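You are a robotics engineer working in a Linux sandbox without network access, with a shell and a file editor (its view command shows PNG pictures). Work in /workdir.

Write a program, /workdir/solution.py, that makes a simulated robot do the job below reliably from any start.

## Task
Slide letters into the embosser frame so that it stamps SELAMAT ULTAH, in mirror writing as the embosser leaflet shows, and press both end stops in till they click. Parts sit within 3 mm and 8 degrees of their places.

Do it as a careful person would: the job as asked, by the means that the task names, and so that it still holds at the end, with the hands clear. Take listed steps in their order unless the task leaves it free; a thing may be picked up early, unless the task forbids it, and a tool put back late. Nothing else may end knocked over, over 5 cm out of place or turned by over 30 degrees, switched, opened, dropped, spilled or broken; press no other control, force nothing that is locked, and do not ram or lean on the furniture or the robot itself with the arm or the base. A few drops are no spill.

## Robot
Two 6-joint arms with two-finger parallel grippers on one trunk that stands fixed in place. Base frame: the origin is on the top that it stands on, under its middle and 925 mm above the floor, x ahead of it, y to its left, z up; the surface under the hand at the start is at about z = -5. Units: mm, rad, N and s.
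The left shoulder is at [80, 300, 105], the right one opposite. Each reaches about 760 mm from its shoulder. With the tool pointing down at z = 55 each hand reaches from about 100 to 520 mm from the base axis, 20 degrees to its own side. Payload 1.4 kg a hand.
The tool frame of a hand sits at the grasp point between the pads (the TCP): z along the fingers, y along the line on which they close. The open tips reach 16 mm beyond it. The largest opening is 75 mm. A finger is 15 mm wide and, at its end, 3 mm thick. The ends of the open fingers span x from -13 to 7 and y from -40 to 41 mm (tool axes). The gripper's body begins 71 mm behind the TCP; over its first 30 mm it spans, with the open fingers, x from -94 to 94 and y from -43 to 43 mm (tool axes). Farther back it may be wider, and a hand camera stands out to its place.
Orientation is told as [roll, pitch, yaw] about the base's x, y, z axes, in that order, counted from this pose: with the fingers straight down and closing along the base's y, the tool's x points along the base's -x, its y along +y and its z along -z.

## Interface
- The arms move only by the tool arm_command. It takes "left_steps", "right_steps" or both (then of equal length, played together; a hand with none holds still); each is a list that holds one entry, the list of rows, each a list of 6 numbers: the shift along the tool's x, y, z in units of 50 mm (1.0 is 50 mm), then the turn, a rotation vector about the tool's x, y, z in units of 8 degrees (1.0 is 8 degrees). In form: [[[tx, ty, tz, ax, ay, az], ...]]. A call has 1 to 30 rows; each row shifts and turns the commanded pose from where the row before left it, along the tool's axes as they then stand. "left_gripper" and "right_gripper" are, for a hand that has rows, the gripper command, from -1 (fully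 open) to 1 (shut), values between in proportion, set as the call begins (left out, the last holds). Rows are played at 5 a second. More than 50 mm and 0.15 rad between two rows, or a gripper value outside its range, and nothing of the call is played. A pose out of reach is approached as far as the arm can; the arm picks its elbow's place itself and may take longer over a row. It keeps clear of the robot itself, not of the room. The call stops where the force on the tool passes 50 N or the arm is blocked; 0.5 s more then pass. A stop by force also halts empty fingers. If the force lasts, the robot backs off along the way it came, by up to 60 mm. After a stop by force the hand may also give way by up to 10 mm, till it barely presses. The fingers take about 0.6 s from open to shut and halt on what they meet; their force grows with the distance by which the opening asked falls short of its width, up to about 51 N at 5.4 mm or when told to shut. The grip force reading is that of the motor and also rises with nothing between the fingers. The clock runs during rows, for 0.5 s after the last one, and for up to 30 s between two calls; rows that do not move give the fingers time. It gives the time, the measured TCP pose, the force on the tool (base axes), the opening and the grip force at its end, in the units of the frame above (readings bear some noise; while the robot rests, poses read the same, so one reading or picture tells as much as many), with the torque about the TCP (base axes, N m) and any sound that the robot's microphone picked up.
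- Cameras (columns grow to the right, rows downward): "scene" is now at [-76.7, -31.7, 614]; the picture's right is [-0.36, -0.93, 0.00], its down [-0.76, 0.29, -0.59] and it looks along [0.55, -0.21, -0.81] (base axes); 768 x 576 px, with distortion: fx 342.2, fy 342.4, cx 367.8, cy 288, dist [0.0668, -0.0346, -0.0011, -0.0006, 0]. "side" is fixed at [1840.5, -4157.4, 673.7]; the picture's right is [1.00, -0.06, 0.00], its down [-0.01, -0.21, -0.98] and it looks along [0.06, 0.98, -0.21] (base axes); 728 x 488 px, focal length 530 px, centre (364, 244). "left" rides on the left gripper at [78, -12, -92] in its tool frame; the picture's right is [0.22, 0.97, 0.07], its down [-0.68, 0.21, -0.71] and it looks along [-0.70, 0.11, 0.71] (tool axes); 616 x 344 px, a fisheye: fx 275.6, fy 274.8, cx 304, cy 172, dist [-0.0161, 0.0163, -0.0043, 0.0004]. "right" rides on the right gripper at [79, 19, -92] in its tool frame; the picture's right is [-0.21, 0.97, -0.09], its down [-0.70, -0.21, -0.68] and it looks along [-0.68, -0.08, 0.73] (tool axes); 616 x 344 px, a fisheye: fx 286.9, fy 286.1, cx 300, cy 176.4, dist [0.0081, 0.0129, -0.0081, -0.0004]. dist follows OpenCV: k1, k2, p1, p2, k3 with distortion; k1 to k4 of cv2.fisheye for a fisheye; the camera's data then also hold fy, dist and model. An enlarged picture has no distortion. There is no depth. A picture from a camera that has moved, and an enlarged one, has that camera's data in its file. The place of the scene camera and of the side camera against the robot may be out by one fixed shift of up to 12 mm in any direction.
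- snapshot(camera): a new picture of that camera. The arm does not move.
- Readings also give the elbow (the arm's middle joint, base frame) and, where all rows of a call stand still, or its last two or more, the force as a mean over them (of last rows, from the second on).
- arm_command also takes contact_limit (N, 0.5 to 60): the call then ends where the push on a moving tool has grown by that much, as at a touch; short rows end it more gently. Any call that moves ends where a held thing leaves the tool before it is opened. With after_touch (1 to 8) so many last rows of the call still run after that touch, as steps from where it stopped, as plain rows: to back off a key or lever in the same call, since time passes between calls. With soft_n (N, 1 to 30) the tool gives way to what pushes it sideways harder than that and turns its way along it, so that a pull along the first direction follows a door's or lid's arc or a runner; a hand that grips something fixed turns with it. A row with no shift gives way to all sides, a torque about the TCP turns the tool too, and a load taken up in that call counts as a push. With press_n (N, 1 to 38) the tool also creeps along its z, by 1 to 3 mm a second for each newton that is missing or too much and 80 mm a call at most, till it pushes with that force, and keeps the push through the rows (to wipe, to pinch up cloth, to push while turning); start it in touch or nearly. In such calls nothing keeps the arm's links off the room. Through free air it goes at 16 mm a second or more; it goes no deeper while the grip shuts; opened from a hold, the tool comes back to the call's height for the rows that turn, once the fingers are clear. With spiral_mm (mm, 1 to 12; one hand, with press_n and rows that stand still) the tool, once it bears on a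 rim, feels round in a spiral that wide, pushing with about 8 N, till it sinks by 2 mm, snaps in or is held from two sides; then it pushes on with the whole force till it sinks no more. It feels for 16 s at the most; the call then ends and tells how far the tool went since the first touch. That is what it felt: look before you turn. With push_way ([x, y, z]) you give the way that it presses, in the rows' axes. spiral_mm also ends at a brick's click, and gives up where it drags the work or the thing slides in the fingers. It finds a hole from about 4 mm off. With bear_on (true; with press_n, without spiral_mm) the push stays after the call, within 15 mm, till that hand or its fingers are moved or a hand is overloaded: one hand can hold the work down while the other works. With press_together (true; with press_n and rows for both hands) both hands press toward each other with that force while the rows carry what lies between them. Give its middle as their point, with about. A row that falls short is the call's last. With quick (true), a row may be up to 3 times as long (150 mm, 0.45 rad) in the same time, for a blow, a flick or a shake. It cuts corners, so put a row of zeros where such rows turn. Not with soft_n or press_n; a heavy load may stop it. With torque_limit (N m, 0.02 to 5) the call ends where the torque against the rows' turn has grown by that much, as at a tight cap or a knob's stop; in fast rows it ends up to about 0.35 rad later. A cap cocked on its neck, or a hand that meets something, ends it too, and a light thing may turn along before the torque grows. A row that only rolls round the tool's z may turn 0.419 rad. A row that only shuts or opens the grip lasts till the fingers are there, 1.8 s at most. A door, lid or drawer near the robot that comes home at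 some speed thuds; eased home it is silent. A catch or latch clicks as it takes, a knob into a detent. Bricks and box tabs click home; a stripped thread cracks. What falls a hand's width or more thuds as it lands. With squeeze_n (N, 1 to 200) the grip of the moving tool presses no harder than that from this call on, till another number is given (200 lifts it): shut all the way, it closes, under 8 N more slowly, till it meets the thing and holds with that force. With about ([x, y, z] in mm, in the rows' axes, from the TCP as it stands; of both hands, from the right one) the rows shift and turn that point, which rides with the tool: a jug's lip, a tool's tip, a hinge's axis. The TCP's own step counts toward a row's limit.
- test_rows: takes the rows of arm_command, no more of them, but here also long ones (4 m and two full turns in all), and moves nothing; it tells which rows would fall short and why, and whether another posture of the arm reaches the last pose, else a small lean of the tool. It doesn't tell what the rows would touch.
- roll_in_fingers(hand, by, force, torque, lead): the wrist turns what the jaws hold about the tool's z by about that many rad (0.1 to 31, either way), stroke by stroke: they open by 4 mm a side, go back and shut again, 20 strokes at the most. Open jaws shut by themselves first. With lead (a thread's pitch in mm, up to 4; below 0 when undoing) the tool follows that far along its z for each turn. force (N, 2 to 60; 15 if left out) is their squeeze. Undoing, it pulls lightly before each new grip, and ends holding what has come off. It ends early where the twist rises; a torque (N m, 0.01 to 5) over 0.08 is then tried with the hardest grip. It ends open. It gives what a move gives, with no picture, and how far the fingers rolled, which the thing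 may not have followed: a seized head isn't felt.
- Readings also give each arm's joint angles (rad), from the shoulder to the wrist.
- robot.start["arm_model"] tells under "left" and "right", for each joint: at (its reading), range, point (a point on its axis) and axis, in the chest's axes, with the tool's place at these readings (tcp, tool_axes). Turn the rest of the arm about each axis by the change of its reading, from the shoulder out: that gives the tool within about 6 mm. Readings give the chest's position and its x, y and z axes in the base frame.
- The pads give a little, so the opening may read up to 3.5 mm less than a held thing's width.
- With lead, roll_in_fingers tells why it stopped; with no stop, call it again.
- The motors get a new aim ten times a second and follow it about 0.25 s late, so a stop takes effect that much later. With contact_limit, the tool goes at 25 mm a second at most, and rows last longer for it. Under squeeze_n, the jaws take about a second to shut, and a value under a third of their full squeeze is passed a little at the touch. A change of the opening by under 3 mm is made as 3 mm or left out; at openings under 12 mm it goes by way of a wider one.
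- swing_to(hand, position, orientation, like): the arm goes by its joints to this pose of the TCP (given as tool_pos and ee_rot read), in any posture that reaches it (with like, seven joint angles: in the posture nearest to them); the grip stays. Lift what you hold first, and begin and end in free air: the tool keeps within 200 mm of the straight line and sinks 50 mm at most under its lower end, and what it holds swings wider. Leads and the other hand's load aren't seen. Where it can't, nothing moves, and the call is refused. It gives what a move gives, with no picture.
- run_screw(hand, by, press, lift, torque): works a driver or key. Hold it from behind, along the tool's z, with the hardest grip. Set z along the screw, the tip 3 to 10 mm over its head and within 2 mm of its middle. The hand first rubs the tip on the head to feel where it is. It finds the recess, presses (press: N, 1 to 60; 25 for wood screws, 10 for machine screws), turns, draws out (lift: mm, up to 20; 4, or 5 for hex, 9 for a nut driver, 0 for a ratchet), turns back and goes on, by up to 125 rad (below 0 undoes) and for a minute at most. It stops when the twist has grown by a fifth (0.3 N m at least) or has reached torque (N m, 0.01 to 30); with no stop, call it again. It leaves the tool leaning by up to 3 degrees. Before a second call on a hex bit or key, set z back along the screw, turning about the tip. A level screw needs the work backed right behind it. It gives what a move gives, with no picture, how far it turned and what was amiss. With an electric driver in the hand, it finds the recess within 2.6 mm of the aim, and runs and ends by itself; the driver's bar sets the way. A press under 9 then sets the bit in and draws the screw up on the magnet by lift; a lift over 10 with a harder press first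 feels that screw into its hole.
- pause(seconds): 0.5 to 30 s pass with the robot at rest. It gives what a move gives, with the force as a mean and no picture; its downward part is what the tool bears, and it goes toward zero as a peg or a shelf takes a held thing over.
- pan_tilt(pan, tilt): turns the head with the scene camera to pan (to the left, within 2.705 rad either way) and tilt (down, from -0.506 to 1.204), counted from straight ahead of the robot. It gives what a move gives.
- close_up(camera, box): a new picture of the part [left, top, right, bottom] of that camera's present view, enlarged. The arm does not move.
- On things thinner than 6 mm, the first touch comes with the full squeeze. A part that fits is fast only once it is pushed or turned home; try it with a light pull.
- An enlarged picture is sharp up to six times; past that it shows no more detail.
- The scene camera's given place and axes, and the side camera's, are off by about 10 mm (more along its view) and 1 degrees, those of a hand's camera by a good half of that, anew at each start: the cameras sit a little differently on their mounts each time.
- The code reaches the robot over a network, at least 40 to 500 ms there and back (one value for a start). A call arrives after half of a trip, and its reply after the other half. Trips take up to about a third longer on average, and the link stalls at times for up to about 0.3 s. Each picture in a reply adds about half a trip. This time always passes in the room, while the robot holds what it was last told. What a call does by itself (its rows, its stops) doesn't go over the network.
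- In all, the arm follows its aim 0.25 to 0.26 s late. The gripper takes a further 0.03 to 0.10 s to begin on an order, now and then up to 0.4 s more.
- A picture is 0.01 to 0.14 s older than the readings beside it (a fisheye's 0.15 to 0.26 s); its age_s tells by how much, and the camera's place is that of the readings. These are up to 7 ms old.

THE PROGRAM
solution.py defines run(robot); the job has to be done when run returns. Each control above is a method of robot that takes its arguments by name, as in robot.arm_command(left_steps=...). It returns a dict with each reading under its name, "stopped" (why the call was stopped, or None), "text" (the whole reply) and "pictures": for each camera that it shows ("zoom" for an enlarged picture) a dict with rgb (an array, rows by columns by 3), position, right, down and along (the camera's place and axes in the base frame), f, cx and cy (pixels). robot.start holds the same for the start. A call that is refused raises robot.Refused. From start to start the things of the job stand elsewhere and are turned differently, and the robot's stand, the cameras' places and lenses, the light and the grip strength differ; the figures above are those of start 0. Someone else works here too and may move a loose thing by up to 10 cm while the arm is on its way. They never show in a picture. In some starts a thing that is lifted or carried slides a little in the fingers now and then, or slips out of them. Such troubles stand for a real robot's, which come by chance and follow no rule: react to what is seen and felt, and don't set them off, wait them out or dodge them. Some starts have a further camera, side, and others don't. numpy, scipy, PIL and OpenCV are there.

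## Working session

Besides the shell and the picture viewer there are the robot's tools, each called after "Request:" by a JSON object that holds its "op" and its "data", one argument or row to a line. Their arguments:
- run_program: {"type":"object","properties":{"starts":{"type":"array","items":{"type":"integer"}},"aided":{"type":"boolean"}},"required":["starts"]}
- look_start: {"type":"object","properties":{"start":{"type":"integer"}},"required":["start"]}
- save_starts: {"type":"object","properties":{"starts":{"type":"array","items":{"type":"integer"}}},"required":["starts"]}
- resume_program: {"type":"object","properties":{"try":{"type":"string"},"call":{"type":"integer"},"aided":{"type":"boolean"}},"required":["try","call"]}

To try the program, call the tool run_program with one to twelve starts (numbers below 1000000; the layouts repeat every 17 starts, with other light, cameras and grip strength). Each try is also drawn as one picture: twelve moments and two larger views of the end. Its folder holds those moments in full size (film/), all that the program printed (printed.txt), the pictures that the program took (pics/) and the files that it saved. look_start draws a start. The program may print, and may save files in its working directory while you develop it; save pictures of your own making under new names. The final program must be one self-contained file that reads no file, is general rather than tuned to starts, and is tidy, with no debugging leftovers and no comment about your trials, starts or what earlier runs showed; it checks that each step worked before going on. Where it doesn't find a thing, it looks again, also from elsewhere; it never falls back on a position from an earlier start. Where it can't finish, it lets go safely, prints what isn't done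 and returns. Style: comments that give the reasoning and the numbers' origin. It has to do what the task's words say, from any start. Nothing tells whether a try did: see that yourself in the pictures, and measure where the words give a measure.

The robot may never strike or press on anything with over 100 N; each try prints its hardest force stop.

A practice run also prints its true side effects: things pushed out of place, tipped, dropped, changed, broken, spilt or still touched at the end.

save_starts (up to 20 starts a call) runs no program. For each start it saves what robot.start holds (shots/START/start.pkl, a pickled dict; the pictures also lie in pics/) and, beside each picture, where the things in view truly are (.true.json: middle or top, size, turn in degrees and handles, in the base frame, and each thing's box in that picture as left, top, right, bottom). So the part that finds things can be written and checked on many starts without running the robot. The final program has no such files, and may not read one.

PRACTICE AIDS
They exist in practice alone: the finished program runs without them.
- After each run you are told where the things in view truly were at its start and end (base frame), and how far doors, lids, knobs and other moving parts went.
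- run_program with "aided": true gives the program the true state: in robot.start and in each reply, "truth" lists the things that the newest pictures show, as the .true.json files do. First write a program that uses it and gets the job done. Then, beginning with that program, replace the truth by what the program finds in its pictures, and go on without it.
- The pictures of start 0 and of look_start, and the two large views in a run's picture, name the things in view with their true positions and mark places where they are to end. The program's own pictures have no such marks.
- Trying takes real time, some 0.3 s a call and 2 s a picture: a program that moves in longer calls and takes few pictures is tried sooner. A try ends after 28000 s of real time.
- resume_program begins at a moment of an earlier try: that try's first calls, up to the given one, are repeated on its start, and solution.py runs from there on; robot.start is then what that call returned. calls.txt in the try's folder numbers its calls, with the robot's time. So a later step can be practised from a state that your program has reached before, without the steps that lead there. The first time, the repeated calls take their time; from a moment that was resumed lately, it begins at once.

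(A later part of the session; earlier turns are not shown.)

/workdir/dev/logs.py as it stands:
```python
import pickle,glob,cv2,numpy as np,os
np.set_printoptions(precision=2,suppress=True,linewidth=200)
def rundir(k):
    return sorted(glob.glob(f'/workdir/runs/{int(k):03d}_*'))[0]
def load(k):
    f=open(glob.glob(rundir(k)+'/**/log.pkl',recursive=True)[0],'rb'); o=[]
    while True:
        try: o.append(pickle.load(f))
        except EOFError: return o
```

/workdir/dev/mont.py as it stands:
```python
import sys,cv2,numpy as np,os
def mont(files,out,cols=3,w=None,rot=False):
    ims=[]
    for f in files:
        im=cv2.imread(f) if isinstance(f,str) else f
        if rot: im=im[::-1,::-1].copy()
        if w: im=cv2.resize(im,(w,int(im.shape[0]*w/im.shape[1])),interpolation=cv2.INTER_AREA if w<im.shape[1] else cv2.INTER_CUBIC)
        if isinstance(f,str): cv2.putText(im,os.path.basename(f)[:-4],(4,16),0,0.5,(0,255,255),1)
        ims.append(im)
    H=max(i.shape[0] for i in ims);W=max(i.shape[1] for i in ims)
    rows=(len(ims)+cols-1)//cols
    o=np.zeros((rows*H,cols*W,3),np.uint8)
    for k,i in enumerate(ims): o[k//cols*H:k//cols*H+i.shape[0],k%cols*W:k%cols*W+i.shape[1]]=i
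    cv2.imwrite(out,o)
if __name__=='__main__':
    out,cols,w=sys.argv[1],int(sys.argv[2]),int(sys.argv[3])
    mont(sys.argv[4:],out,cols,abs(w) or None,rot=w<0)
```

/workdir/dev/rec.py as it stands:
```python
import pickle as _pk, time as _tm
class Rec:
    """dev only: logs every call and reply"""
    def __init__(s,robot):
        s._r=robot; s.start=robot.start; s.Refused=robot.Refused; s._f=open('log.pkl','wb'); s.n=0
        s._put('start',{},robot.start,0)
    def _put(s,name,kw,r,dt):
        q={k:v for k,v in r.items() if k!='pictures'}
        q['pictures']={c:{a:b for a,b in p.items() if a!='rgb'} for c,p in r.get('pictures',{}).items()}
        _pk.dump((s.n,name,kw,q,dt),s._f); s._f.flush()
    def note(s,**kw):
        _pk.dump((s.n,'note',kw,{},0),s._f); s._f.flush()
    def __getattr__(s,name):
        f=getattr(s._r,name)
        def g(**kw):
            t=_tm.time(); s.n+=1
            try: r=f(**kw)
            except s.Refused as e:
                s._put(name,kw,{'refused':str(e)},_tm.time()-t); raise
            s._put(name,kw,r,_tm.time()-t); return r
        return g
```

View /workdir/view/a.png

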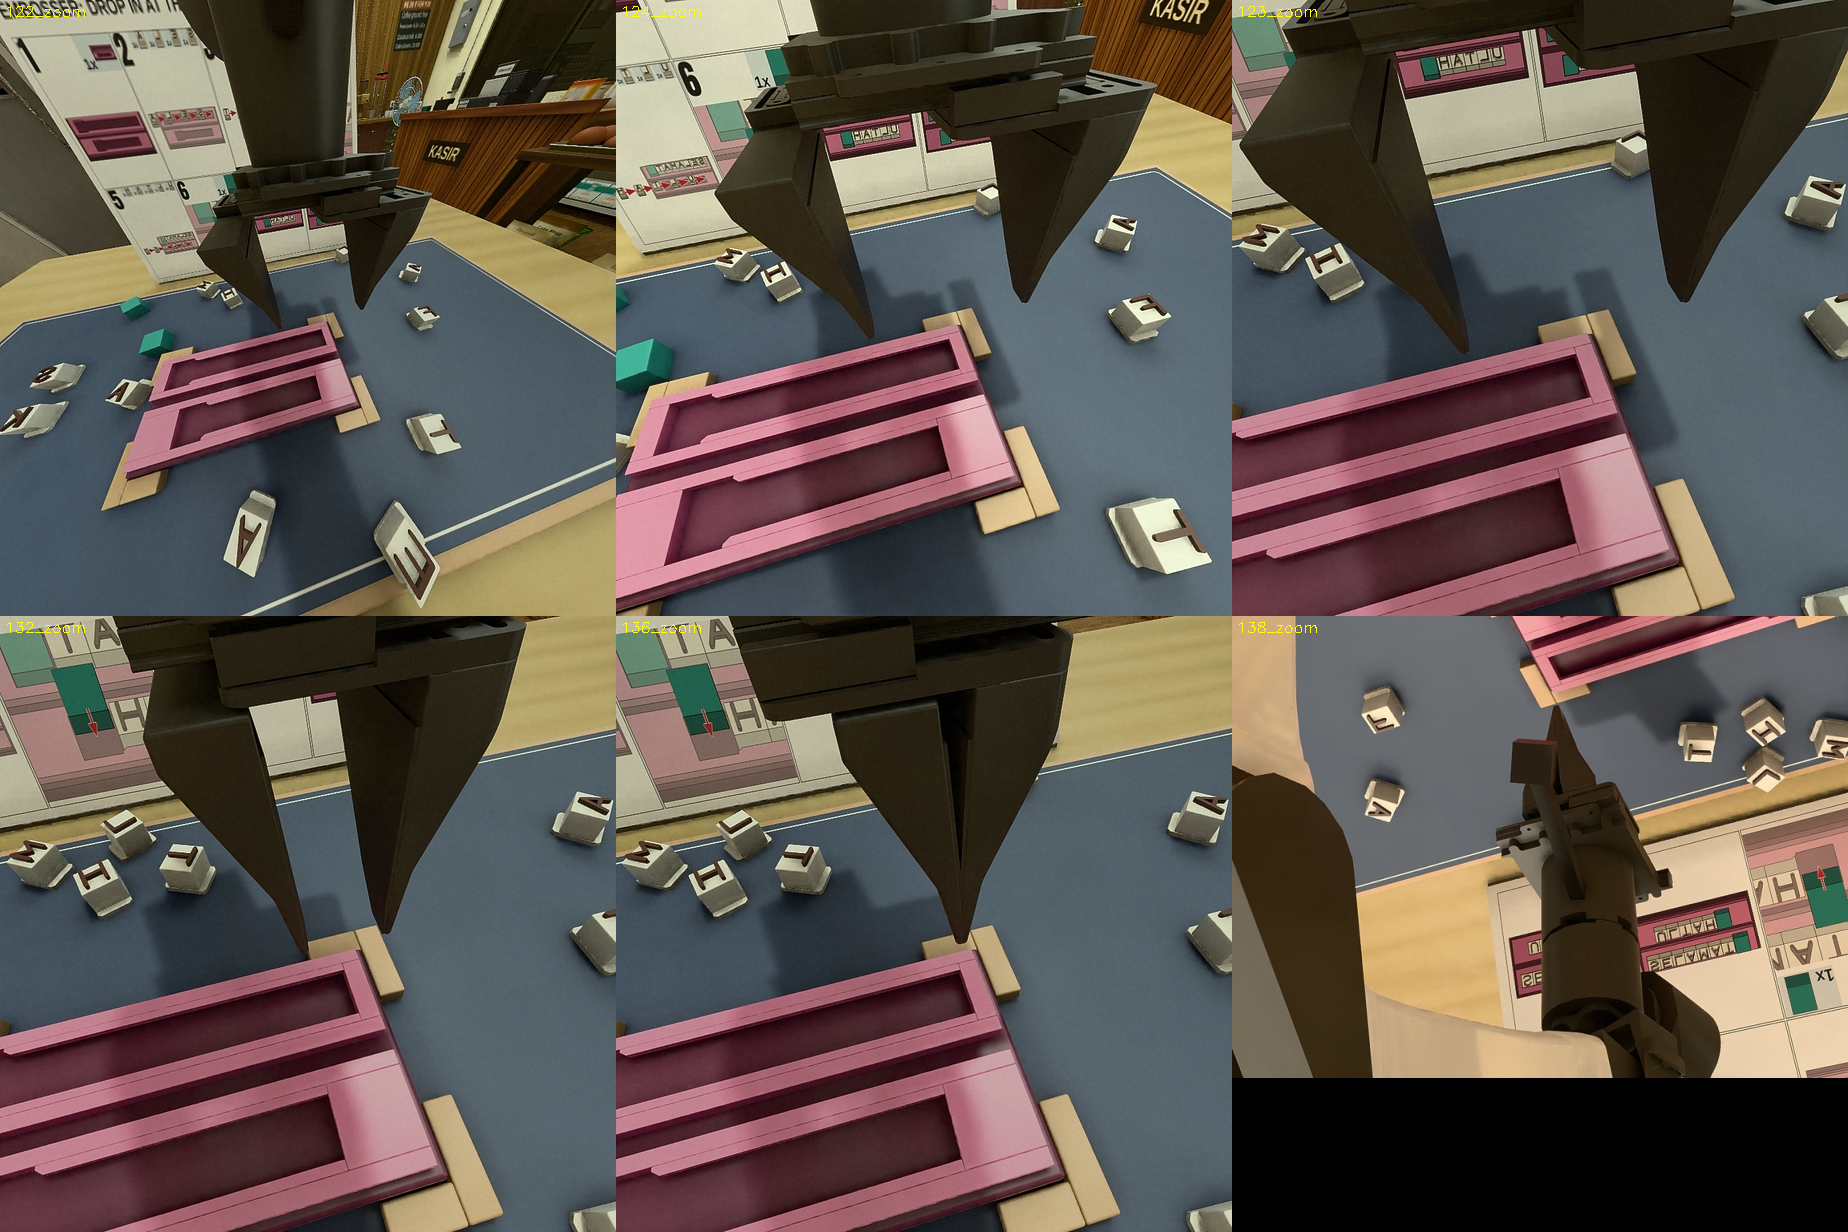

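```bash
mkdir -p /workdir/dev/old; cd /workdir/dev; cat > base0.py <<'E'
import numpy as np, cv2
from scipy.spatial.transform import Rotation
DOWN=np.diag([-1.,1,-1])
def rot(v): return Rotation.from_rotvec(v).as_matrix()
def rotvec(R): return Rotation.from_matrix(R).as_rotvec()
def rz(a): return rot([0,0,a])
def ry(a): return rot([0,a,0])
def rx(a): return rot([a,0,0])
def pose(R=np.eye(3),p=(0,0,0)):
    T=np.eye(4); T[:3,:3]=R; T[:3,3]=p; return T
def inv(T): return pose(T[:3,:3].T,-T[:3,:3].T@T[:3,3])
def app(T,P): return np.asarray(P,float)@T[:3,:3].T+T[:3,3]
def wrap(a): return (a+np.pi)%(2*np.pi)-np.pi
def tool_pose(r,h): return pose(Rotation.from_euler('xyz',r[h+'_ee_rot']).as_matrix()@DOWN,r[h+'_tool_pos'])
def cam_pose(p):
    U,_,V=np.linalg.svd(np.array([p['right'],p['down'],p['along']]).T)
    return pose(U@V,p['position'])
SG={'left':-1,'right':1}
def fk(h,q):
    s=SG[h]
    T=pose(rz(s*q[0]),[60,-300*s,105])@pose(ry(q[1]),[20,0,0])@pose(ry(q[2]-0.2404),[0,0,264])@pose(ry(q[3]+0.2404),[0,0,252.2])
    return T@pose(rx(s*(q[4]-np.pi/2)),[0,0,74.1])@pose(rz(s*q[5]))@pose(p=[44,0,166.2])
def ik(h,T):
    s=SG[h]; W=app(T,[-44,0,-166.2])-[60,-300*s,105]
    az=np.arctan2(W[1],W[0]); R=rz(-az)@T[:3,:3]
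    b=-np.arcsin(R[1,2]); a=np.arctan2(R[0,2],R[2,2])%(2*np.pi)
    r=np.hypot(W[0],W[1])-20-74.1*np.sin(a); z=W[2]-74.1*np.cos(a)
    c=(r*r+z*z-264**2-252.2**2)/(2*264*252.2)
    if abs(c)>1: return None
    e=np.arccos(c); q1=np.arctan2(r,z)-np.arctan2(252.2*np.sin(e),264+252.2*np.cos(e))
    M=(ry(a)@rx(b)).T@R
    return np.array([s*az,q1,e+0.2404,a-q1-e-0.2404,s*b+np.pi/2,s*np.arctan2(M[1,0],M[0,0])])
LO=np.array([-2.58,-1.536,0.5,-1.536,0.035,-2.059])+0.1; HI=np.array([3.02,2.059,3.054,1.536,3.107,2.059])-0.1
def ok(h,T):
    q=ik(h,T); return q is not None and (q>LO).all() and (q<HI).all()
def joints(r,h): return np.delete(r[h+'_joint angles'],2)
def box_for(p,Tc,P,rad):
    """close-up box round world point P"""
    c=app(inv(Tc),P); 
    if c[2]<10: return None
    t=np.array([c[0]/c[2],c[1]/c[2]]); w=rad*np.linalg.norm(c)/c[2]**2
    pts=t+w*np.array([[-1,0],[1,0],[0,-1],[0,1]])
    r=np.linalg.norm(pts,axis=1); th=np.arctan(r); k=p['dist']
    d=th*(1+k[0]*th**2+k[1]*th**4+k[2]*th**6+k[3]*th**8)
    uv=pts*(d/r)[:,None]*[p['f'],p['fy']]+[p['cx'],p['cy']]
    b=np.r_[uv.min(0),uv.max(0)]
    if b[0]<0 or b[1]<0 or b[2]>616 or b[3]>344: return None
    return [float(x) for x in b]
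E
python3 - <<'E'
from base0 import *
from logs import *
L=load(3)
for n,name,kw,r,dt in L[::12]:
    if 'right_tool_pos' in r:
      for h in ('right','left')[:1+(n==0)]:
        T=tool_pose(r,h); F=fk(h,joints(r,h)); print(h,F[:3,3]-T[:3,3],1000*rotvec(F[:3,:3].T@T[:3,:3]),1000*(ik(h,T)-joints(r,h)))
E
cat rec.py base0.py > ../solution.py; cat >> ../solution.py <<'E'
def run(robot):
    robot=Rec(robot)
    S=robot.start; rng=np.random.default_rng(1)
    things={}
    def add(r):
        for t in r.get('truth',[]): things[(t['name'],tuple(t.get('centre',[0])))]=t
    add(S)
    C=np.array([t['centre'] for t in things.values() if 'tile' in t['name']])
    yc=(C[:,1].min()+C[:,1].max())/2; xmax=min(C[:,0].max(),470)
    for h in('right','left'):
        s=SG[h]; T0=tool_pose(S,h); p0=S['pictures'][h]; X=inv(T0)@cam_pose(p0)
        for g in(1,0.2,-1):
            robot.arm_command(**{h+'_steps':[[[0]*6]],h+'_gripper':g})
            robot.close_up(camera=h,box=[150,40,470,300])
        poses=[]
        while len(poses)<12:
            p=[rng.uniform(230,xmax-50),-s*rng.uniform(-40,330),rng.uniform(100,140)]
            if abs(p[1]-yc)>290: continue
            T=pose(rz(rng.uniform(-2,2))@DOWN@ry(rng.uniform(-0.5,0.3))@rx(rng.uniform(-.15,.15)),p)
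            if ok(h,T): poses.append(T)
        poses.sort(key=lambda T:ik(h,T)[5])
        for T in poses+[T0]:
            try: r=robot.swing_to(hand=h,position=T[:3,3].tolist(),orientation=Rotation.from_matrix(T[:3,:3]@DOWN).as_euler('xyz').tolist(),like=np.insert(ik(h,T),2,0).tolist())
            except robot.Refused as e:
                print(e); continue
            r=robot.pause(seconds=0.5)
            add(robot.close_up(camera=h,box=[90,0,526,200]))
            Tc=tool_pose(r,h)@X
            best=[]
            for t in things.values():
                if 'tile' in t['name'] or 'stop' in t['name']:
                    b=box_for(p0,Tc,t['centre'],40)
                    c=app(inv(Tc),t['centre'])
                    if b and c[1]/c[2]<0 and np.linalg.norm(c)<300: best.append((t.get('n',0)*200+np.linalg.norm(c),b,t))
            if best:
                _,b,t=min(best,key=lambda x:x[0]); t['n']=t.get('n',0)+1
                robot.close_up(camera=h,box=b); robot.note(thing=t)
E
sed -i "s/things\[(t\['name'\],tuple(t.get('centre',\[0\])))\]=t/things.setdefault((t['name'],tuple(t.get('centre',[0]))),t)/" ../solution.py
```

```text
right [ 0.07 -0.2   0.29] [1.77 0.46 0.01] [ 1.28  0.07  1.12 -0.72  1.76  1.28]
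left [0.2  0.36 0.13] [ 0.34  1.5  -1.01] [ 0.66  0.65 -0.16  0.99 -0.37  1.66]
right [-0.06  0.22  0.04] [0.01 0.6  0.97] [-0.93  0.45 -0.29  0.43 -0.15  0.04]
right [ 0.02  0.22 -0.03] [-0.23 -0.8  -0.  ] [-0.61 -1.1   1.14 -0.86  0.02 -0.61]
right [ 0.11  0.33 -0.18] [-1.18  0.42 -0.02] [-1.47 -0.82  0.39  0.48 -1.24 -1.48]
right [-0.17  0.44 -0.24] [0.99 0.06 2.01] [-1.22  0.21 -1.2   1.35  0.93  0.78]
right [ 0.33 -0.08  0.29] [0.92 1.37 0.  ] [0.76 0.5  0.8  0.28 0.47 0.75]
right [ 0.24  0.08 -0.24] [-0.12  0.4  -0.01] [-0.17 -0.73  0.01  1.08 -0.2  -0.19]
right [-0.16 -0.07 -0.02] [-0.97  0.08 -1.73] [-0.19  0.55 -0.75  0.01 -0.95 -1.91]
right [-0.19 -0.03  0.24] [-1.2   1.83  1.99] [-1.23  1.95 -1.11  0.49 -1.75  0.76]
right [-0.3  -0.02 -0.42] [ 0.38 -0.82  1.  ] [-0.03  0.23 -2.1   1.2   0.6   0.97]
```

Request:
{"op": "run_program", "data": {
  "starts": [0,19,13],
  "aided": true
}}

```text
start 0: the program ran to its end; ended at 100 s after 115 calls; force stops 0; side effects: none; picture: runs/004_start0/film.png
truly, at the start (base frame, mm): letter s tile middle [365.0, 113.0, 21.0], turned 98.0 degrees; letter e tile middle [179.0, -221.0, 21.0], turned -156.0 degrees; letter l tile middle [494.0, -303.0, 21.0], turned 20.0 degrees; letter a tile middle [323.0, 10.0, 21.0], turned -114.0 degrees; letter m tile middle [471.0, -45.0, 21.0], turned -31.0 degrees; letter a tile middle [205.0, -123.0, 21.0], turned 63.0 degrees; letter t tile middle [223.0, -277.0, 21.0], turned 178.0 degrees; letter u tile middle [273.0, 197.0, 21.0], turned -159.0 degrees; letter a tile middle [408.0, -390.0, 21.0], turned -45.0 degrees; letter l tile middle [483.0, -101.0, 21.0], turned -147.0 degrees; letter t tile middle [438.0, -140.0, 21.0], turned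 156.0 degrees; letter h tile middle [437.0, -89.0, 21.0], turned 112.0 degrees; end stop middle [464.0, 71.0, 19.0], turned 126.0 degrees; end stop middle [382.0, 5.0, 19.0], turned 100.0 degrees; letter f tile middle [326.0, -348.0, 21.0], turned -89.0 degrees; embosser board middle [334.0, -122.0, 7.0], turned -89.0 degrees
truly, at the end (base frame, mm): letter s tile middle [365.0, 113.0, 21.0], turned 98.0 degrees; letter e tile middle [179.0, -221.0, 21.0], turned -156.0 degrees; letter l tile middle [494.0, -303.0, 21.0], turned 20.0 degrees; letter a tile middle [323.0, 10.0, 21.0], turned -114.0 degrees; letter m tile middle [471.0, -45.0, 21.0], turned -31.0 degrees; letter a tile middle [205.0, -123.0, 21.0], turned 63.0 degrees; letter t tile middle [223.0, -277.0, 21.0], turned 178.0 degrees; letter u tile middle [273.0, 197.0, 21.0], turned -159.0 degrees; letter a tile middle [408.0, -390.0, 21.0], turned -45.0 degrees; letter l tile middle [483.0, -101.0, 21.0], turned -147.0 degrees; letter t tile middle [438.0, -140.0, 21.0], turned 156.0 degrees; letter h tile middle [437.0, -89.0, 21.0], turned 112.0 degrees; end stop middle [464.0, 71.0, 19.0], turned 126.0 degrees; end stop middle [382.0, 5.0, 19.0], turned 100.0 degrees; letter f tile middle [326.0, -348.0, 21.0], turned -89.0 degrees; letter k tile middle [321.0, 103.0, 21.0], turned -89.0 degrees

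start 19: the program ran to its end; ended at 107 s after 115 calls; force stops 0; side effects: none; picture: runs/004_start19/film.png
truly, at the start (base frame, mm): letter s tile middle [417.0, -207.0, 17.0], turned -72.0 degrees; letter e tile middle [484.0, 210.0, 17.0], turned -23.0 degrees; letter l tile middle [232.0, -290.0, 17.0], turned 42.0 degrees; letter a tile middle [353.0, -338.0, 17.0], turned 73.0 degrees; letter m tile middle [453.0, 98.0, 17.0], turned 90.0 degrees; letter a tile middle [576.0, 133.0, 6.0], turned -90.0 degrees; letter t tile middle [479.0, -268.0, 17.0], turned 22.0 degrees; letter u tile middle [521.0, 181.0, 17.0], turned -173.0 degrees; letter a tile middle [489.0, -23.0, 17.0], turned 159.0 degrees; letter l tile middle [269.0, 64.0, 17.0], turned 88.0 degrees; letter t tile middle [185.0, -122.0, 6.0], turned 132.0 degrees; letter h tile middle [432.0, -82.0, 17.0], turned -92.0 degrees; end stop middle [482.0, -137.0, 16.0], turned 104.0 degrees; end stop middle [269.0, -56.0, 16.0], turned 2.0 degrees; letter f tile middle [361.0, -218.0, 17.0], turned -94.0 degrees; letter k tile middle [386.0, 180.0, 17.0], turned -94.0 degrees
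truly, at the end (base frame, mm): letter s tile middle [417.0, -207.0, 17.0], turned -72.0 degrees; letter e tile middle [484.0, 210.0, 17.0], turned -23.0 degrees; letter l tile middle [232.0, -290.0, 17.0], turned 42.0 degrees; letter a tile middle [353.0, -338.0, 17.0], turned 73.0 degrees; letter m tile middle [453.0, 98.0, 17.0], turned 90.0 degrees; letter a tile middle [576.0, 133.0, 6.0], turned -90.0 degrees; letter t tile middle [479.0, -268.0, 17.0], turned 22.0 degrees; letter u tile middle [521.0, 181.0, 17.0], turned -173.0 degrees; letter a tile middle [489.0, -23.0, 17.0], turned 159.0 degrees; letter l tile middle [269.0, 64.0, 17.0], turned 88.0 degrees; letter t tile middle [185.0, -122.0, 6.0], turned 132.0 degrees; letter h tile middle [432.0, -82.0, 17.0], turned -92.0 degrees; end stop middle [482.0, -137.0, 16.0], turned 104.0 degrees; end stop middle [269.0, -56.0, 16.0], turned 2.0 degrees; letter f tile middle [361.0, -218.0, 17.0], turned -94.0 degrees; letter k tile middle [386.0, 180.0, 17.0], turned -94.0 degrees

start 13: the program ran to its end; ended at 123 s after 116 calls; force stops 0; side effects: none; picture: runs/004_start13/film.png
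truly, at the start (base frame, mm): letter s tile middle [441.0, -61.0, 17.0], turned 75.0 degrees; letter e tile middle [495.0, -122.0, 17.0], turned -170.0 degrees; letter l tile middle [498.0, 344.0, 17.0], turned -121.0 degrees; letter a tile middle [486.0, -161.0, 17.0], turned 131.0 degrees; letter m tile middle [264.0, -187.0, 17.0], turned 107.0 degrees; letter a tile middle [440.0, 56.0, 17.0], turned -174.0 degrees; letter t tile middle [519.0, 190.0, 17.0], turned 166.0 degrees; letter u tile middle [272.0, 181.0, 17.0], turned -50.0 degrees; letter a tile middle [345.0, -68.0, 17.0], turned 73.0 degrees; letter l tile middle [505.0, -45.0, 17.0], turned 11.0 degrees; letter t tile middle [255.0, 43.0, 17.0], turned 80.0 degrees; letter h tile middle [325.0, 327.0, 17.0], turned 114.0 degrees; end stop middle [423.0, -180.0, 15.0], turned 15.0 degrees; end stop middle [511.0, 133.0, 15.0], turned 47.0 degrees; letter k tile middle [391.0, 255.0, 17.0], turned -95.0 degrees; letter f tile middle [360.0, -129.0, 17.0], turned -95.0 degrees
truly, at the end (base frame, mm): letter s tile middle [441.0, -61.0, 17.0], turned 75.0 degrees; letter e tile middle [495.0, -122.0, 17.0], turned -170.0 degrees; letter l tile middle [498.0, 344.0, 17.0], turned -121.0 degrees; letter a tile middle [486.0, -161.0, 17.0], turned 131.0 degrees; letter m tile middle [264.0, -187.0, 17.0], turned 107.0 degrees; letter a tile middle [440.0, 56.0, 17.0], turned -174.0 degrees; letter t tile middle [519.0, 190.0, 17.0], turned 166.0 degrees; letter u tile middle [272.0, 181.0, 17.0], turned -50.0 degrees; letter a tile middle [345.0, -68.0, 17.0], turned 73.0 degrees; letter l tile middle [505.0, -45.0, 17.0], turned 11.0 degrees; letter t tile middle [255.0, 43.0, 17.0], turned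 80.0 degrees; letter h tile middle [325.0, 327.0, 17.0], turned 114.0 degrees; end stop middle [423.0, -180.0, 15.0], turned 15.0 degrees; end stop middle [511.0, 133.0, 15.0], turned 47.0 degrees; letter k tile middle [391.0, 255.0, 17.0], turned -95.0 degrees; letter f tile middle [360.0, -129.0, 17.0], turned -95.0 degrees
```

```bash
cd /workdir/dev; cat > logs.py <<'E'
import pickle,glob,cv2,numpy as np,os,json
np.set_printoptions(precision=2,suppress=True,linewidth=200)
def rundir(k,s=None):
    return sorted(glob.glob(f'/workdir/runs/{int(k):03d}_*'+('' if s is None else f'start{s}')))[0]
def load(k,s=None):
    d=rundir(k,s); f=open(d+'/log.pkl','rb'); o=[]
    while True:
        try: o.append(pickle.load(f))
        except Exception: break
    files=sorted(glob.glob(d+'/pics/*.png'),key=lambda f:int(os.path.basename(f).split('_')[0]))
    by={}
    for f in files: by.setdefault(os.path.basename(f)[:-4].split('_')[1],[]).append(f)
    for n,name,kw,r,dt in o:
        for c,p in r.get('pictures',{}).items():
            while by.get(c):
                f=by[c].pop(0); j=json.load(open(f[:-4]+'.json'))
                if abs(j['f']-p['f'])<1e-6 and np.allclose(j['position'],p['position']) and j.get('age_s')==p.get('age_s'):
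                    p['file']=f; break
    return o
def rgb(p): return cv2.imread(p['file'])[:,:,::-1].copy()
E
python3 - <<'E'
from logs import *
from mont import mont
for s in (0,19,13):
    L=load(4,s); fs=[]
    for i,(n,name,kw,r,dt) in enumerate(L):
        if name=='note': fs.append(L[i-1][3]['pictures']['zoom']['file'])
    print(s,sum(l[4] for l in L),len(fs))
    mont(fs,f'../view/t{s}.png',6,308)
E
```

```text
0 148.60798692703247 25
19 154.08076333999634 25
13 168.5492603778839 26
```

View /workdir/view/t0.png

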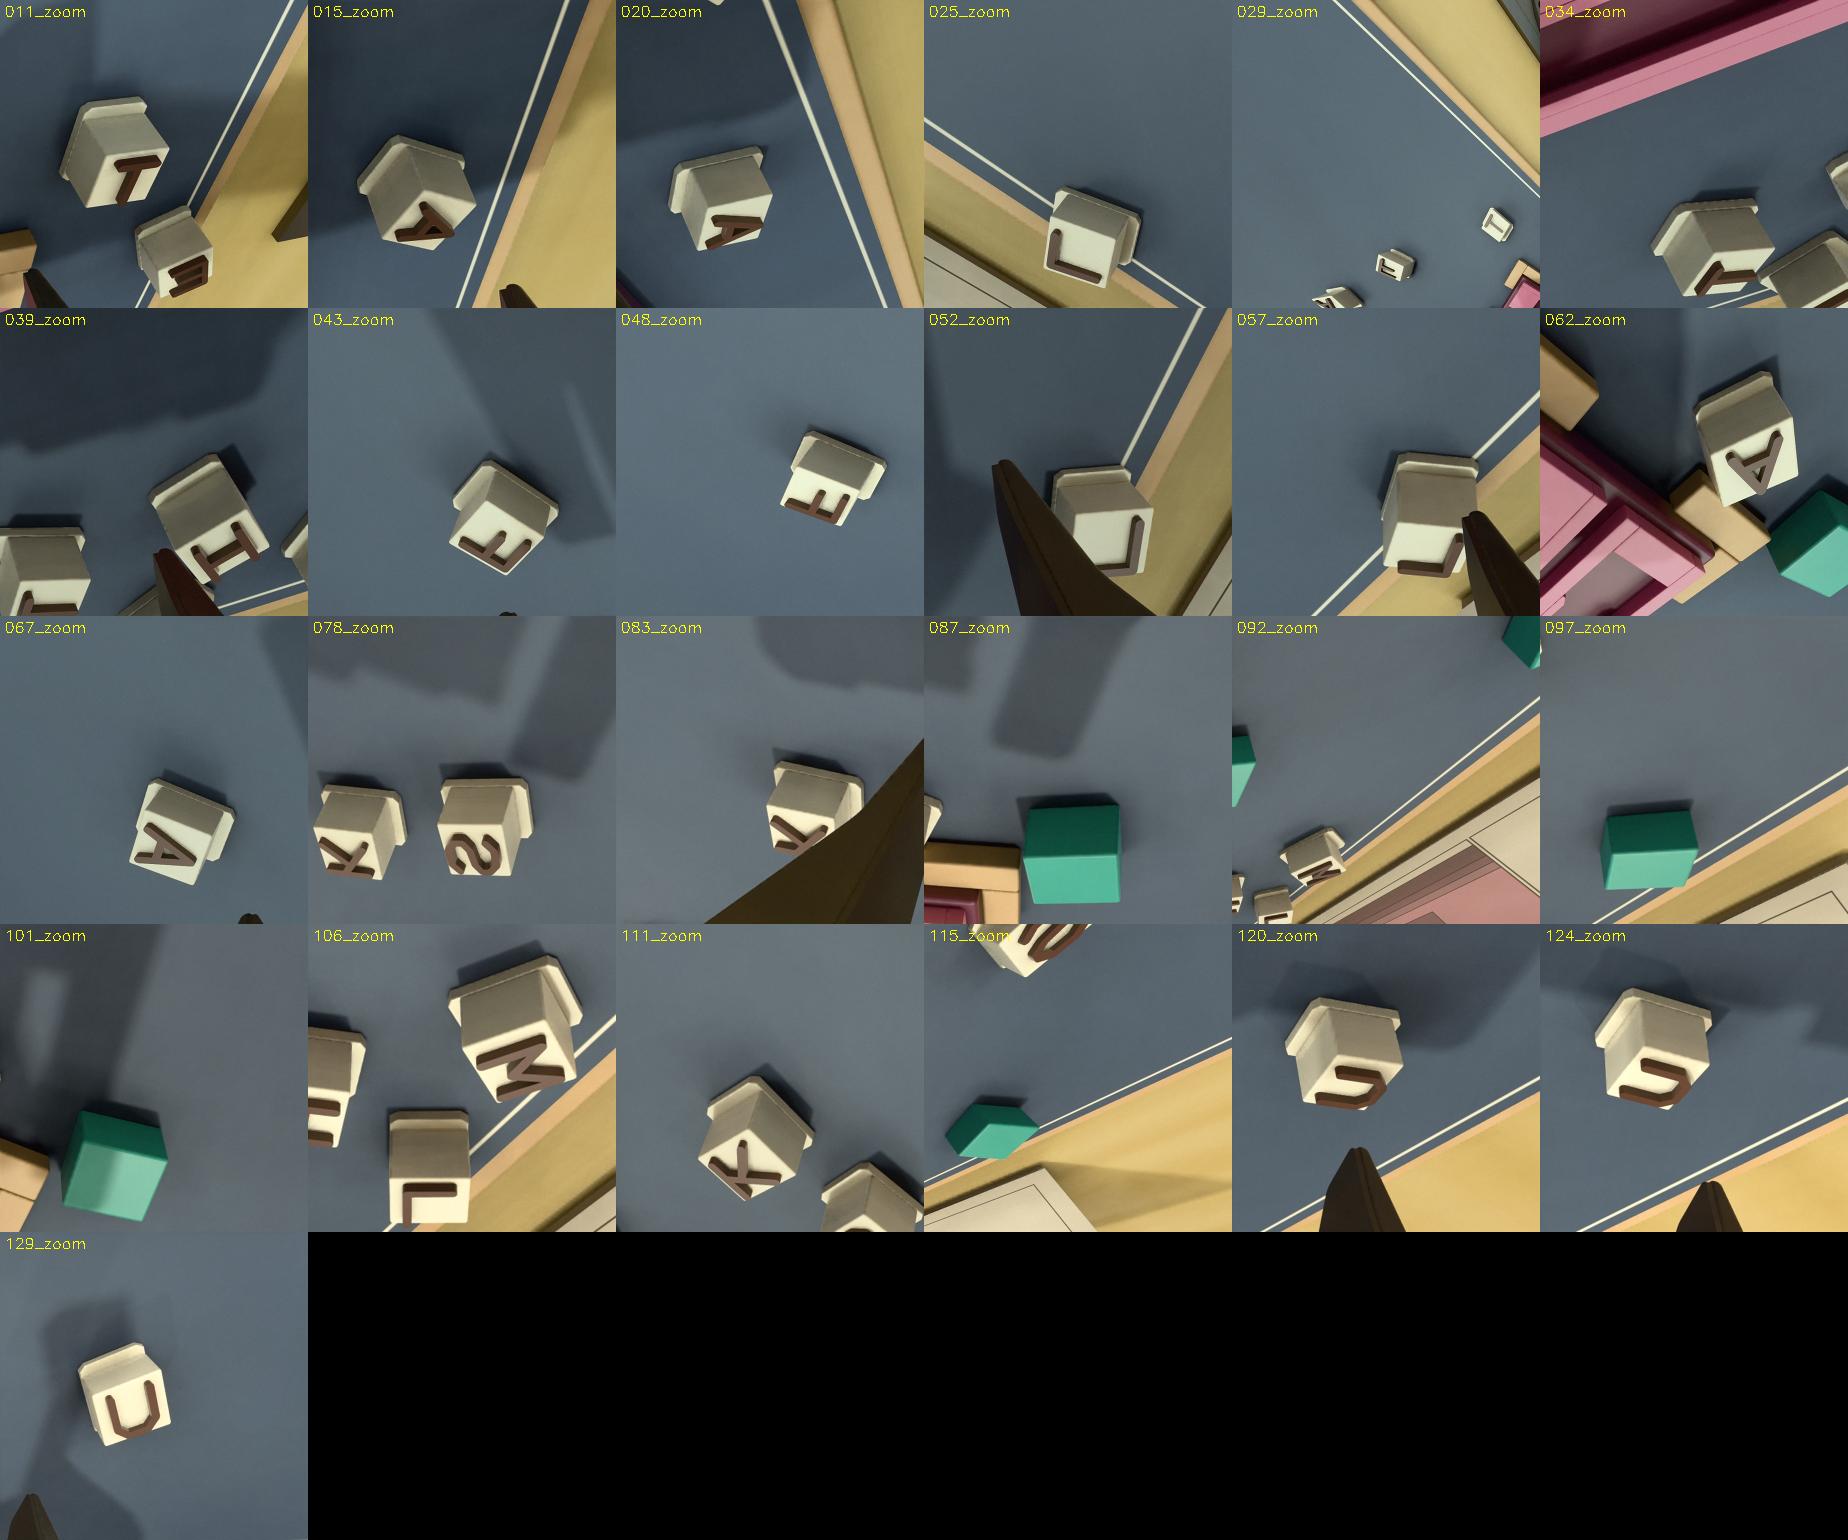

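View /workdir/view/t19.png

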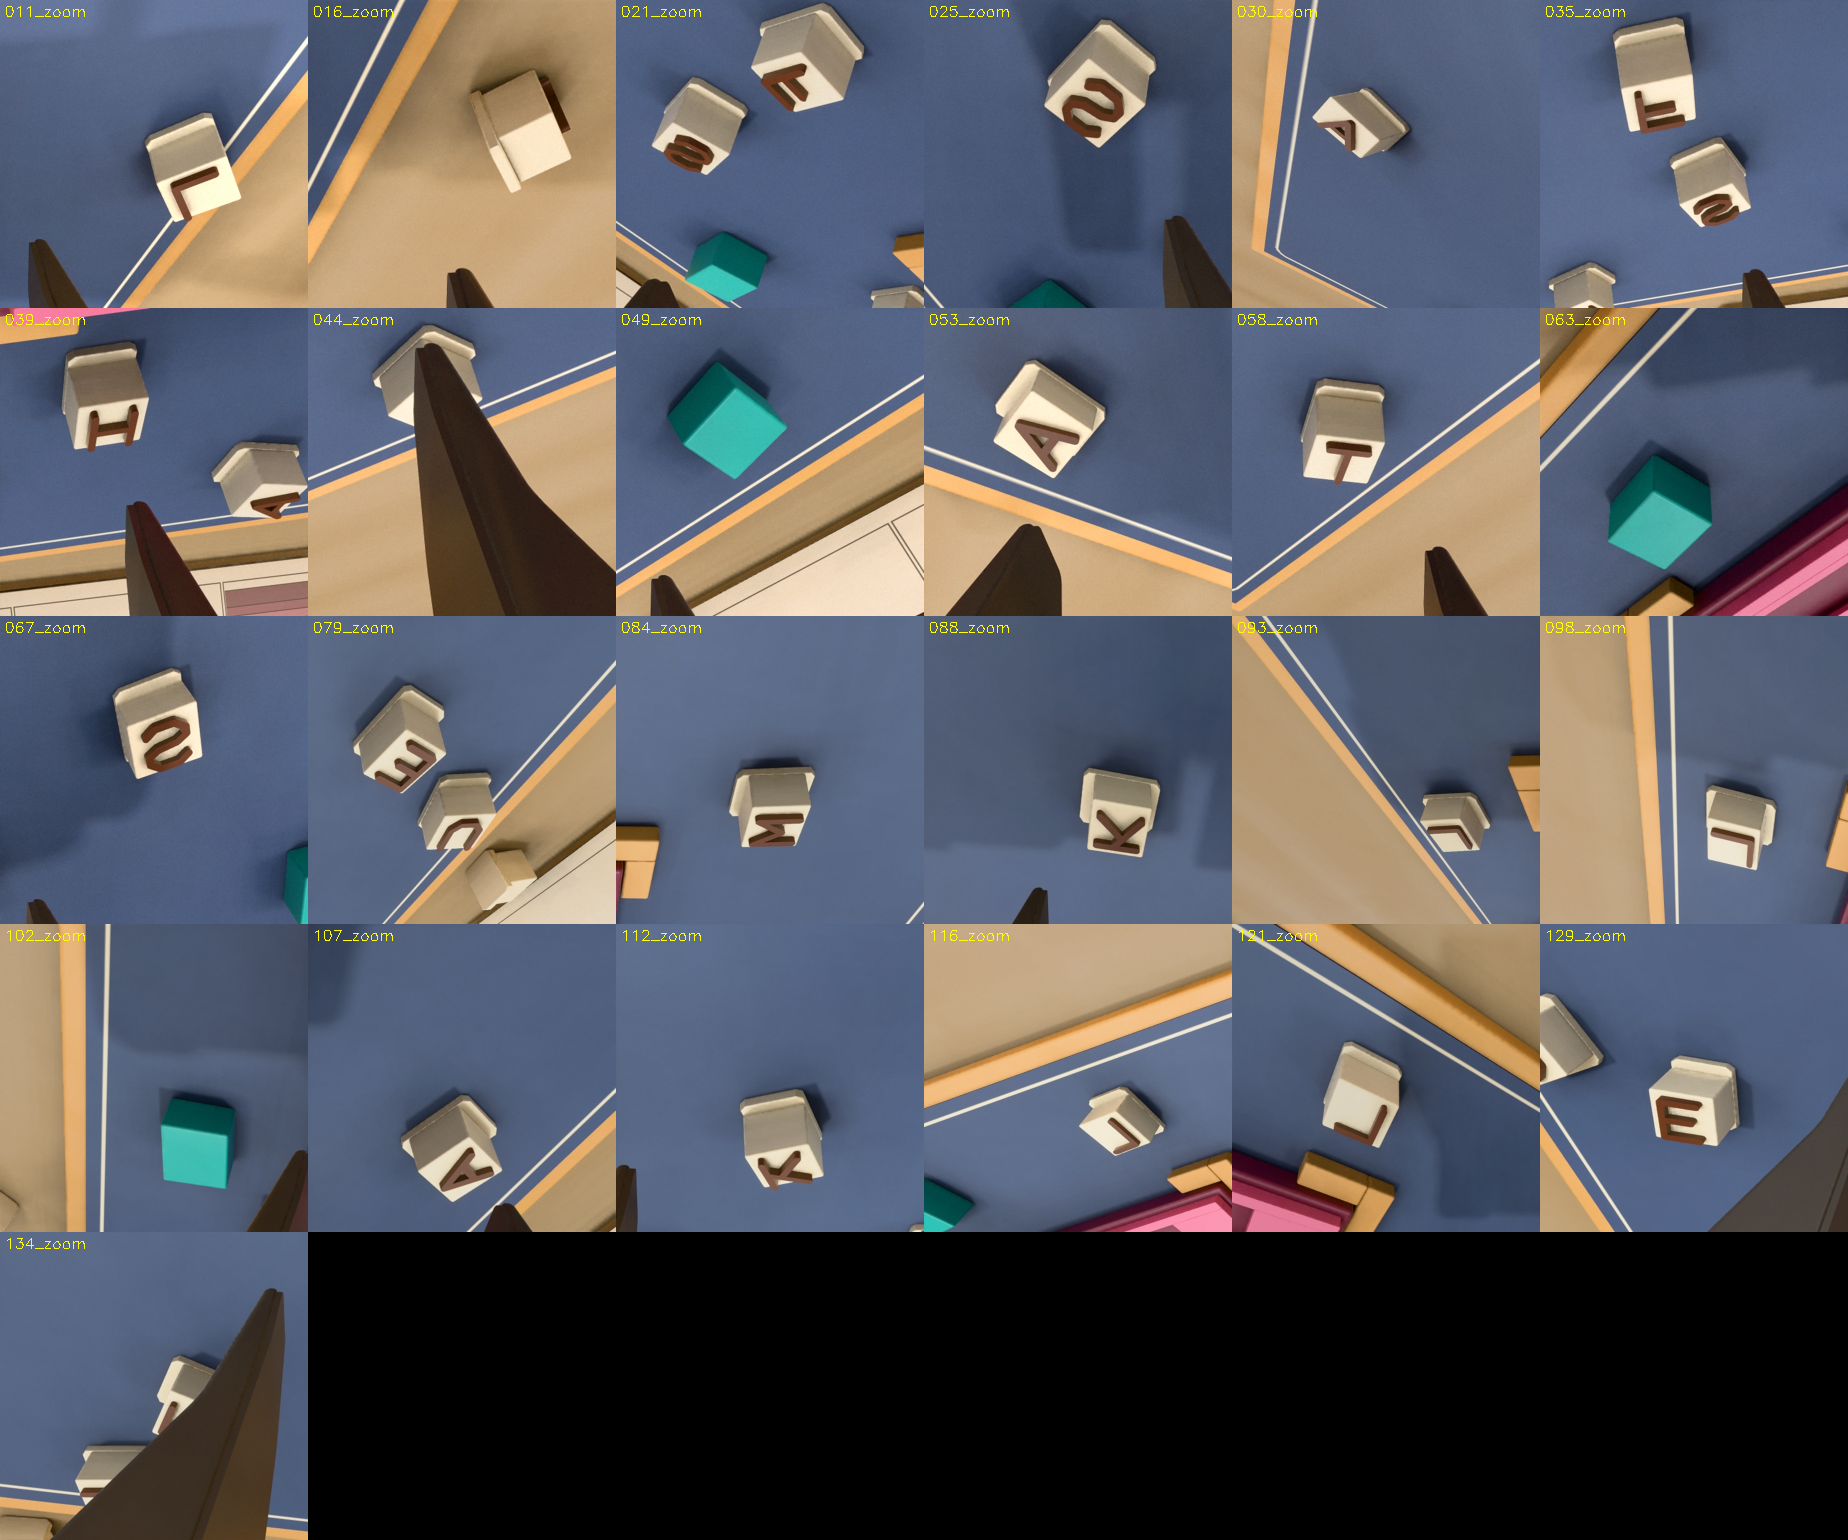

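```bash
cd /workdir/dev; cat > fit0.py <<'E'
from base0 import *
from logs import *
from scipy.spatial import ConvexHull
def prism(poly,z0,z1): return [(x,y,z) for x,y in poly for z in (z0,z1)]
def block(x0,x1,y0,y1,z0,z1): return prism([(x,y) for x in(x0,x1) for y in(y0,y1)],z0,z1)
class Shape:
    def __init__(s,solids,step=1.5):
        s.planes=[];s.mat=[];P=[];D=[];s.verts=[]
        for mat,v in solids:
            v=np.array(v,float); h=ConvexHull(v); s.verts.append(v)
            eq=h.equations[np.unique(h.equations.round(4)+0.0,axis=0,return_index=True)[1]]
            s.planes.append(eq); s.mat.append(mat)
            on=np.abs(v@eq[:,:3].T+eq[:,3])<1e-3
            for i in range(len(v)):
                for j in range(i):
                    L=np.linalg.norm(v[i]-v[j])
                    if (on[i]&on[j]).sum()>=2 and L>1.6:
                        n=max(1,int(L/step)); t=(np.arange(n)+.5)/n
                        P+=list(v[j]+t[:,None]*(v[i]-v[j])); D+=[(v[i]-v[j])/L]*n
        s.P=np.array(P);s.D=np.array(D)
    def cast(s,eye,rays):
        t=np.full(len(rays),np.inf);m=np.zeros(len(rays),int);N=np.zeros((len(rays),3))
        for eq,mat in zip(s.planes,s.mat):
            a=rays@eq[:,:3].T; a[np.abs(a)<1e-12]=1e-12
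            u=-(eq[:,:3]@eye+eq[:,3])/a
            ent=np.where(a<0,u,-np.inf); k=ent.argmax(1); t0=ent.max(1)
            hit=(t0<np.where(a>0,u,np.inf).min(1))&(t0>0)&(t0<t)
            t[hit]=t0[hit];m[hit]=mat;N[hit]=eq[k[hit],:3]
        return t,m,N
    def edges(s,eye):
        r=s.P-eye; d=np.linalg.norm(r,axis=1); side=np.cross(r,s.D); k=np.linalg.norm(side,axis=1); side/=k[:,None]
        ta,ma,na=s.cast(eye,(r+0.05*side)/d[:,None]); tb,mb,nb=s.cast(eye,(r-0.05*side)/d[:,None])
        keep=(np.abs(np.minimum(ta,tb)-d)<0.4)&((ma!=mb)|((na*nb).sum(1)<0.5))&(k/d>0.25)
        return np.nonzero(keep)[0],side[keep],ma[keep],mb[keep],na[keep],nb[keep]
class Pic:
    def __init__(s,p):
        s.rgb=p['rgb'] if 'rgb' in p else rgb(p); s.f=p['f']; s.c=np.array([p['cx'],p['cy']])-0.5; s.T=cam_pose(p)
        s.im=cv2.GaussianBlur(s.rgb.astype(np.float32),(0,0),0.7)
    def px(s,C): return C[...,:2]/C[...,2:]*s.f+s.c
    def at(s,uv,im=None): 
        uv=uv.astype(np.float32)
        return cv2.remap(s.im if im is None else im,uv[...,0],uv[...,1],cv2.INTER_LINEAR,borderMode=cv2.BORDER_REPLICATE)
def project(pic,sh,T):
    i,side,ma,mb,na,nb=sh.edges(inv(T)[:3,3])
    C=app(T,sh.P[i]); uv=pic.px(C); t=pic.px(app(T,sh.P[i]+0.1*sh.D[i]))-uv; t/=np.linalg.norm(t,axis=1)[:,None]
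    n=np.c_[-t[:,1],t[:,0]]; n*=np.sign(((pic.px(app(T,sh.P[i]+0.1*side))-uv)*n).sum(1))[:,None]
    k=(C[:,2]>20)&(uv>2).all(1)&(uv<np.array(pic.rgb.shape[1::-1])-3).all(1)
    return i[k],uv[k],n[k],ma[k],mb[k]
def search(pic,uv,n,R,pol=None):
    st=max(0.5,R/12); o=np.arange(-int(R/st)-2,int(R/st)+3)*st
    t=np.c_[-n[:,1],n[:,0]]
    v=sum(pic.at(uv[:,None]+o[None,:,None]*n[:,None]+k*t[:,None]) for k in(-1.5,0,1.5))/3
    g=(v[:,2:]-v[:,:-2])/(2*st); m=np.linalg.norm(g,axis=2)
    if pol is not None: m=m*(g[...,0]*pol[:,None]>=0)
    pk=(m[:,1:-1]>=m[:,2:])&(m[:,1:-1]>m[:,:-2])
    sc=m[:,1:-1]*pk*np.exp(-0.5*(o[2:-2]/(0.7*R))**2); k=sc.argmax(1); a=np.arange(len(uv))
    l,c,r=m[a,k],m[a,k+1],m[a,k+2]
    return o[k+2]+st*0.5*(l-r)/np.minimum(l-2*c+r,-1e-6)*pk[a,k],c*pk[a,k]
def draw(pic,sh,T,im=None,k=1):
    if im is None: im=cv2.resize(pic.rgb[:,:,::-1],None,fx=k,fy=k,interpolation=cv2.INTER_CUBIC)
    for u in project(pic,sh,T)[1]: cv2.circle(im,tuple(np.round(((u+.5)*k-.5)*16).astype(int)),14,(0,255,0),-1,cv2.LINE_AA,4)
    return im
def shift(pic,sh,T,R,sub=3):
    i,uv,n,ma,mb=project(pic,sh,T)
    im=cv2.GaussianBlur(np.sqrt(pic.im[...,0]),(0,0),sub*0.7)
    G=np.dstack([cv2.Sobel(im,-1,1,0),cv2.Sobel(im,-1,0,1)]); G/=np.linalg.norm(G,axis=2)[...,None]+0.7
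    o=np.arange(-R,R+1,sub); O=np.stack(np.meshgrid(o,o),-1).reshape(-1,2)
    sc=((pic.at(O[:,None]+uv[None],G)*n).sum(2)**2).mean(1)
    b=O[sc.argmax()]; c=T[:3,3]; d=c+np.r_[b*c[2]/pic.f,0]
    ax=np.cross(c,d)/np.linalg.norm(c)/np.linalg.norm(d)
    return pose(rot(ax))@T,sc.max()
def fit(pic,make,T,dims,sd,Rs=(12,8,5,3,2,2),sig=(0.1,20)):
    dims=np.array(dims,float); d0=dims.copy(); sd=np.array(sd,float); free=np.nonzero(sd>0)[0]; acc=np.zeros(6); sh=None
    for R in Rs:
        if sh is None or len(free): sh=make(dims)
        i,uv,n,ma,mb=project(pic,sh,T)
        e,m=search(pic,uv,n,R)
        J=[]
        for k in range(6):
            v=np.zeros(6);v[k]=1e-3
            J.append(((pic.px(app(T@pose(rot(v[:3]),v[3:]),sh.P[i]))-uv)*n).sum(1)/1e-3)
        for k in free:
            d=dims.copy();d[k]+=1e-5; P=make(d).P
            J.append(((pic.px(app(T,P[i]))-uv)*n).sum(1)/1e-5 if len(P)==len(sh.P) else 0*e)
        J=np.array(J).T; x=np.zeros(J.shape[1]); pr=1/np.r_[[sig[0]]*3,[sig[1]]*3,sd[free]]**2
        for c in(R,R/2,R/3,R/4,R/4):
            w=np.minimum(m/8,1)/(1+((e-J@x)/c)**2)**2
            x=np.linalg.solve(J.T@(J*w[:,None])+np.diag(pr),J.T@(w*e)-pr*np.r_[acc,(dims-d0)[free]])
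        T=T@pose(rot(x[:3]),x[3:6]); acc+=x[:6]; dims[free]+=x[6:]
    return T,dims,np.mean((np.abs(e-J@x)<1)&(m>2))
def body(d):
    w,b,h,fw,fb,fh,c=d
    return Shape([(1,block(-w/2,w/2,-b/2,b/2,fh,h)),(1,prism([(sx*x,sy*y) for sx in(-1,1) for sy in(-1,1) for x,y in((fw/2,fb/2-c),(fw/2-c,fb/2))],0,fh))],1.03)
E
cat > m1.py <<'E'
from fit0 import *
from mont import mont
out=[];res=[]
for s,sc,sz in((0,1.075,1.08),(19,0.95,0.92),(13,0.92,0.77)):
    L=load(4,s); D=[]
    for i,(n,name,kw,r,dt) in enumerate(L):
        if name=='note' and 'tile' in kw['thing']['name'] and not kw['thing']['tilt']:
            t=kw['thing']; pic=Pic(L[i-1][3]['pictures']['zoom'])
            if pic.f<900: continue
            T=inv(pic.T)@pose(rz(np.radians(t['yaw'])),t['centre'][:2]+[t['foot_top_z'][0]])
            S=np.array([sc,sc,sz,sc,sc,sz,sc]); d=np.array([20,20,19.5,20,26,3,2])*S
            T,q=shift(pic,body(d),T,190,4)
            T,d,g=fit(pic,body,T,d,[0]*7,(14,10,6))
            T,d,g=fit(pic,body,T,d,[1,1,1,1,0,1,1],(6,4,3,2,2))
            if g>0.6: D.append(d/S); res.append((s,t['name'][7],L[i-1][3]['pictures']['zoom'],T,d,sc,sz))
    print(s,len(D),np.median(D,0),np.std(D,0))
pickle.dump(res,open('m1.pkl','wb'))
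for ch in 'selamtuhfk':
    c=[r for r in res if r[1]==ch]
    if not c: continue
    s,_,p,T,d,sc,sz=max(c,key=lambda r:inv(r[3])[2,3]/np.linalg.norm(r[3][:3,3]))
    pic=Pic(p); g=(np.arange(360)-179.5)/15; X,Y=np.meshgrid(g,-g)
    im=pic.at(pic.px(app(T,np.dstack([X*sc,Y*sc,X*0+d[2]+2*sz]))),pic.rgb)[:,:,::-1].copy()
    for k in range(0,361,30):
        for j in range(0,361,30): cv2.circle(im,(k,j),1+(k==180 or j==180),(255,0,0),-1)
    out.append(im)
mont(out,'../view/a.png',5)
E
time python3 m1.py
```

```text
0 17 [19.65 19.01 19.03 19.91 26.    2.84  1.72] [0.59 0.6  0.39 0.52 0.   0.26 0.16]
19 16 [20.   19.06 19.06 20.26 26.    2.81  1.8 ] [0.38 0.21 0.45 0.37 0.   0.15 0.17]
13 20 [20.19 19.29 19.11 20.26 26.    2.72  1.85] [0.46 0.3  0.62 0.65 0.   0.93 0.26]
real	0m9.259s
user	0m9.329s
sys	0m0.306s
```

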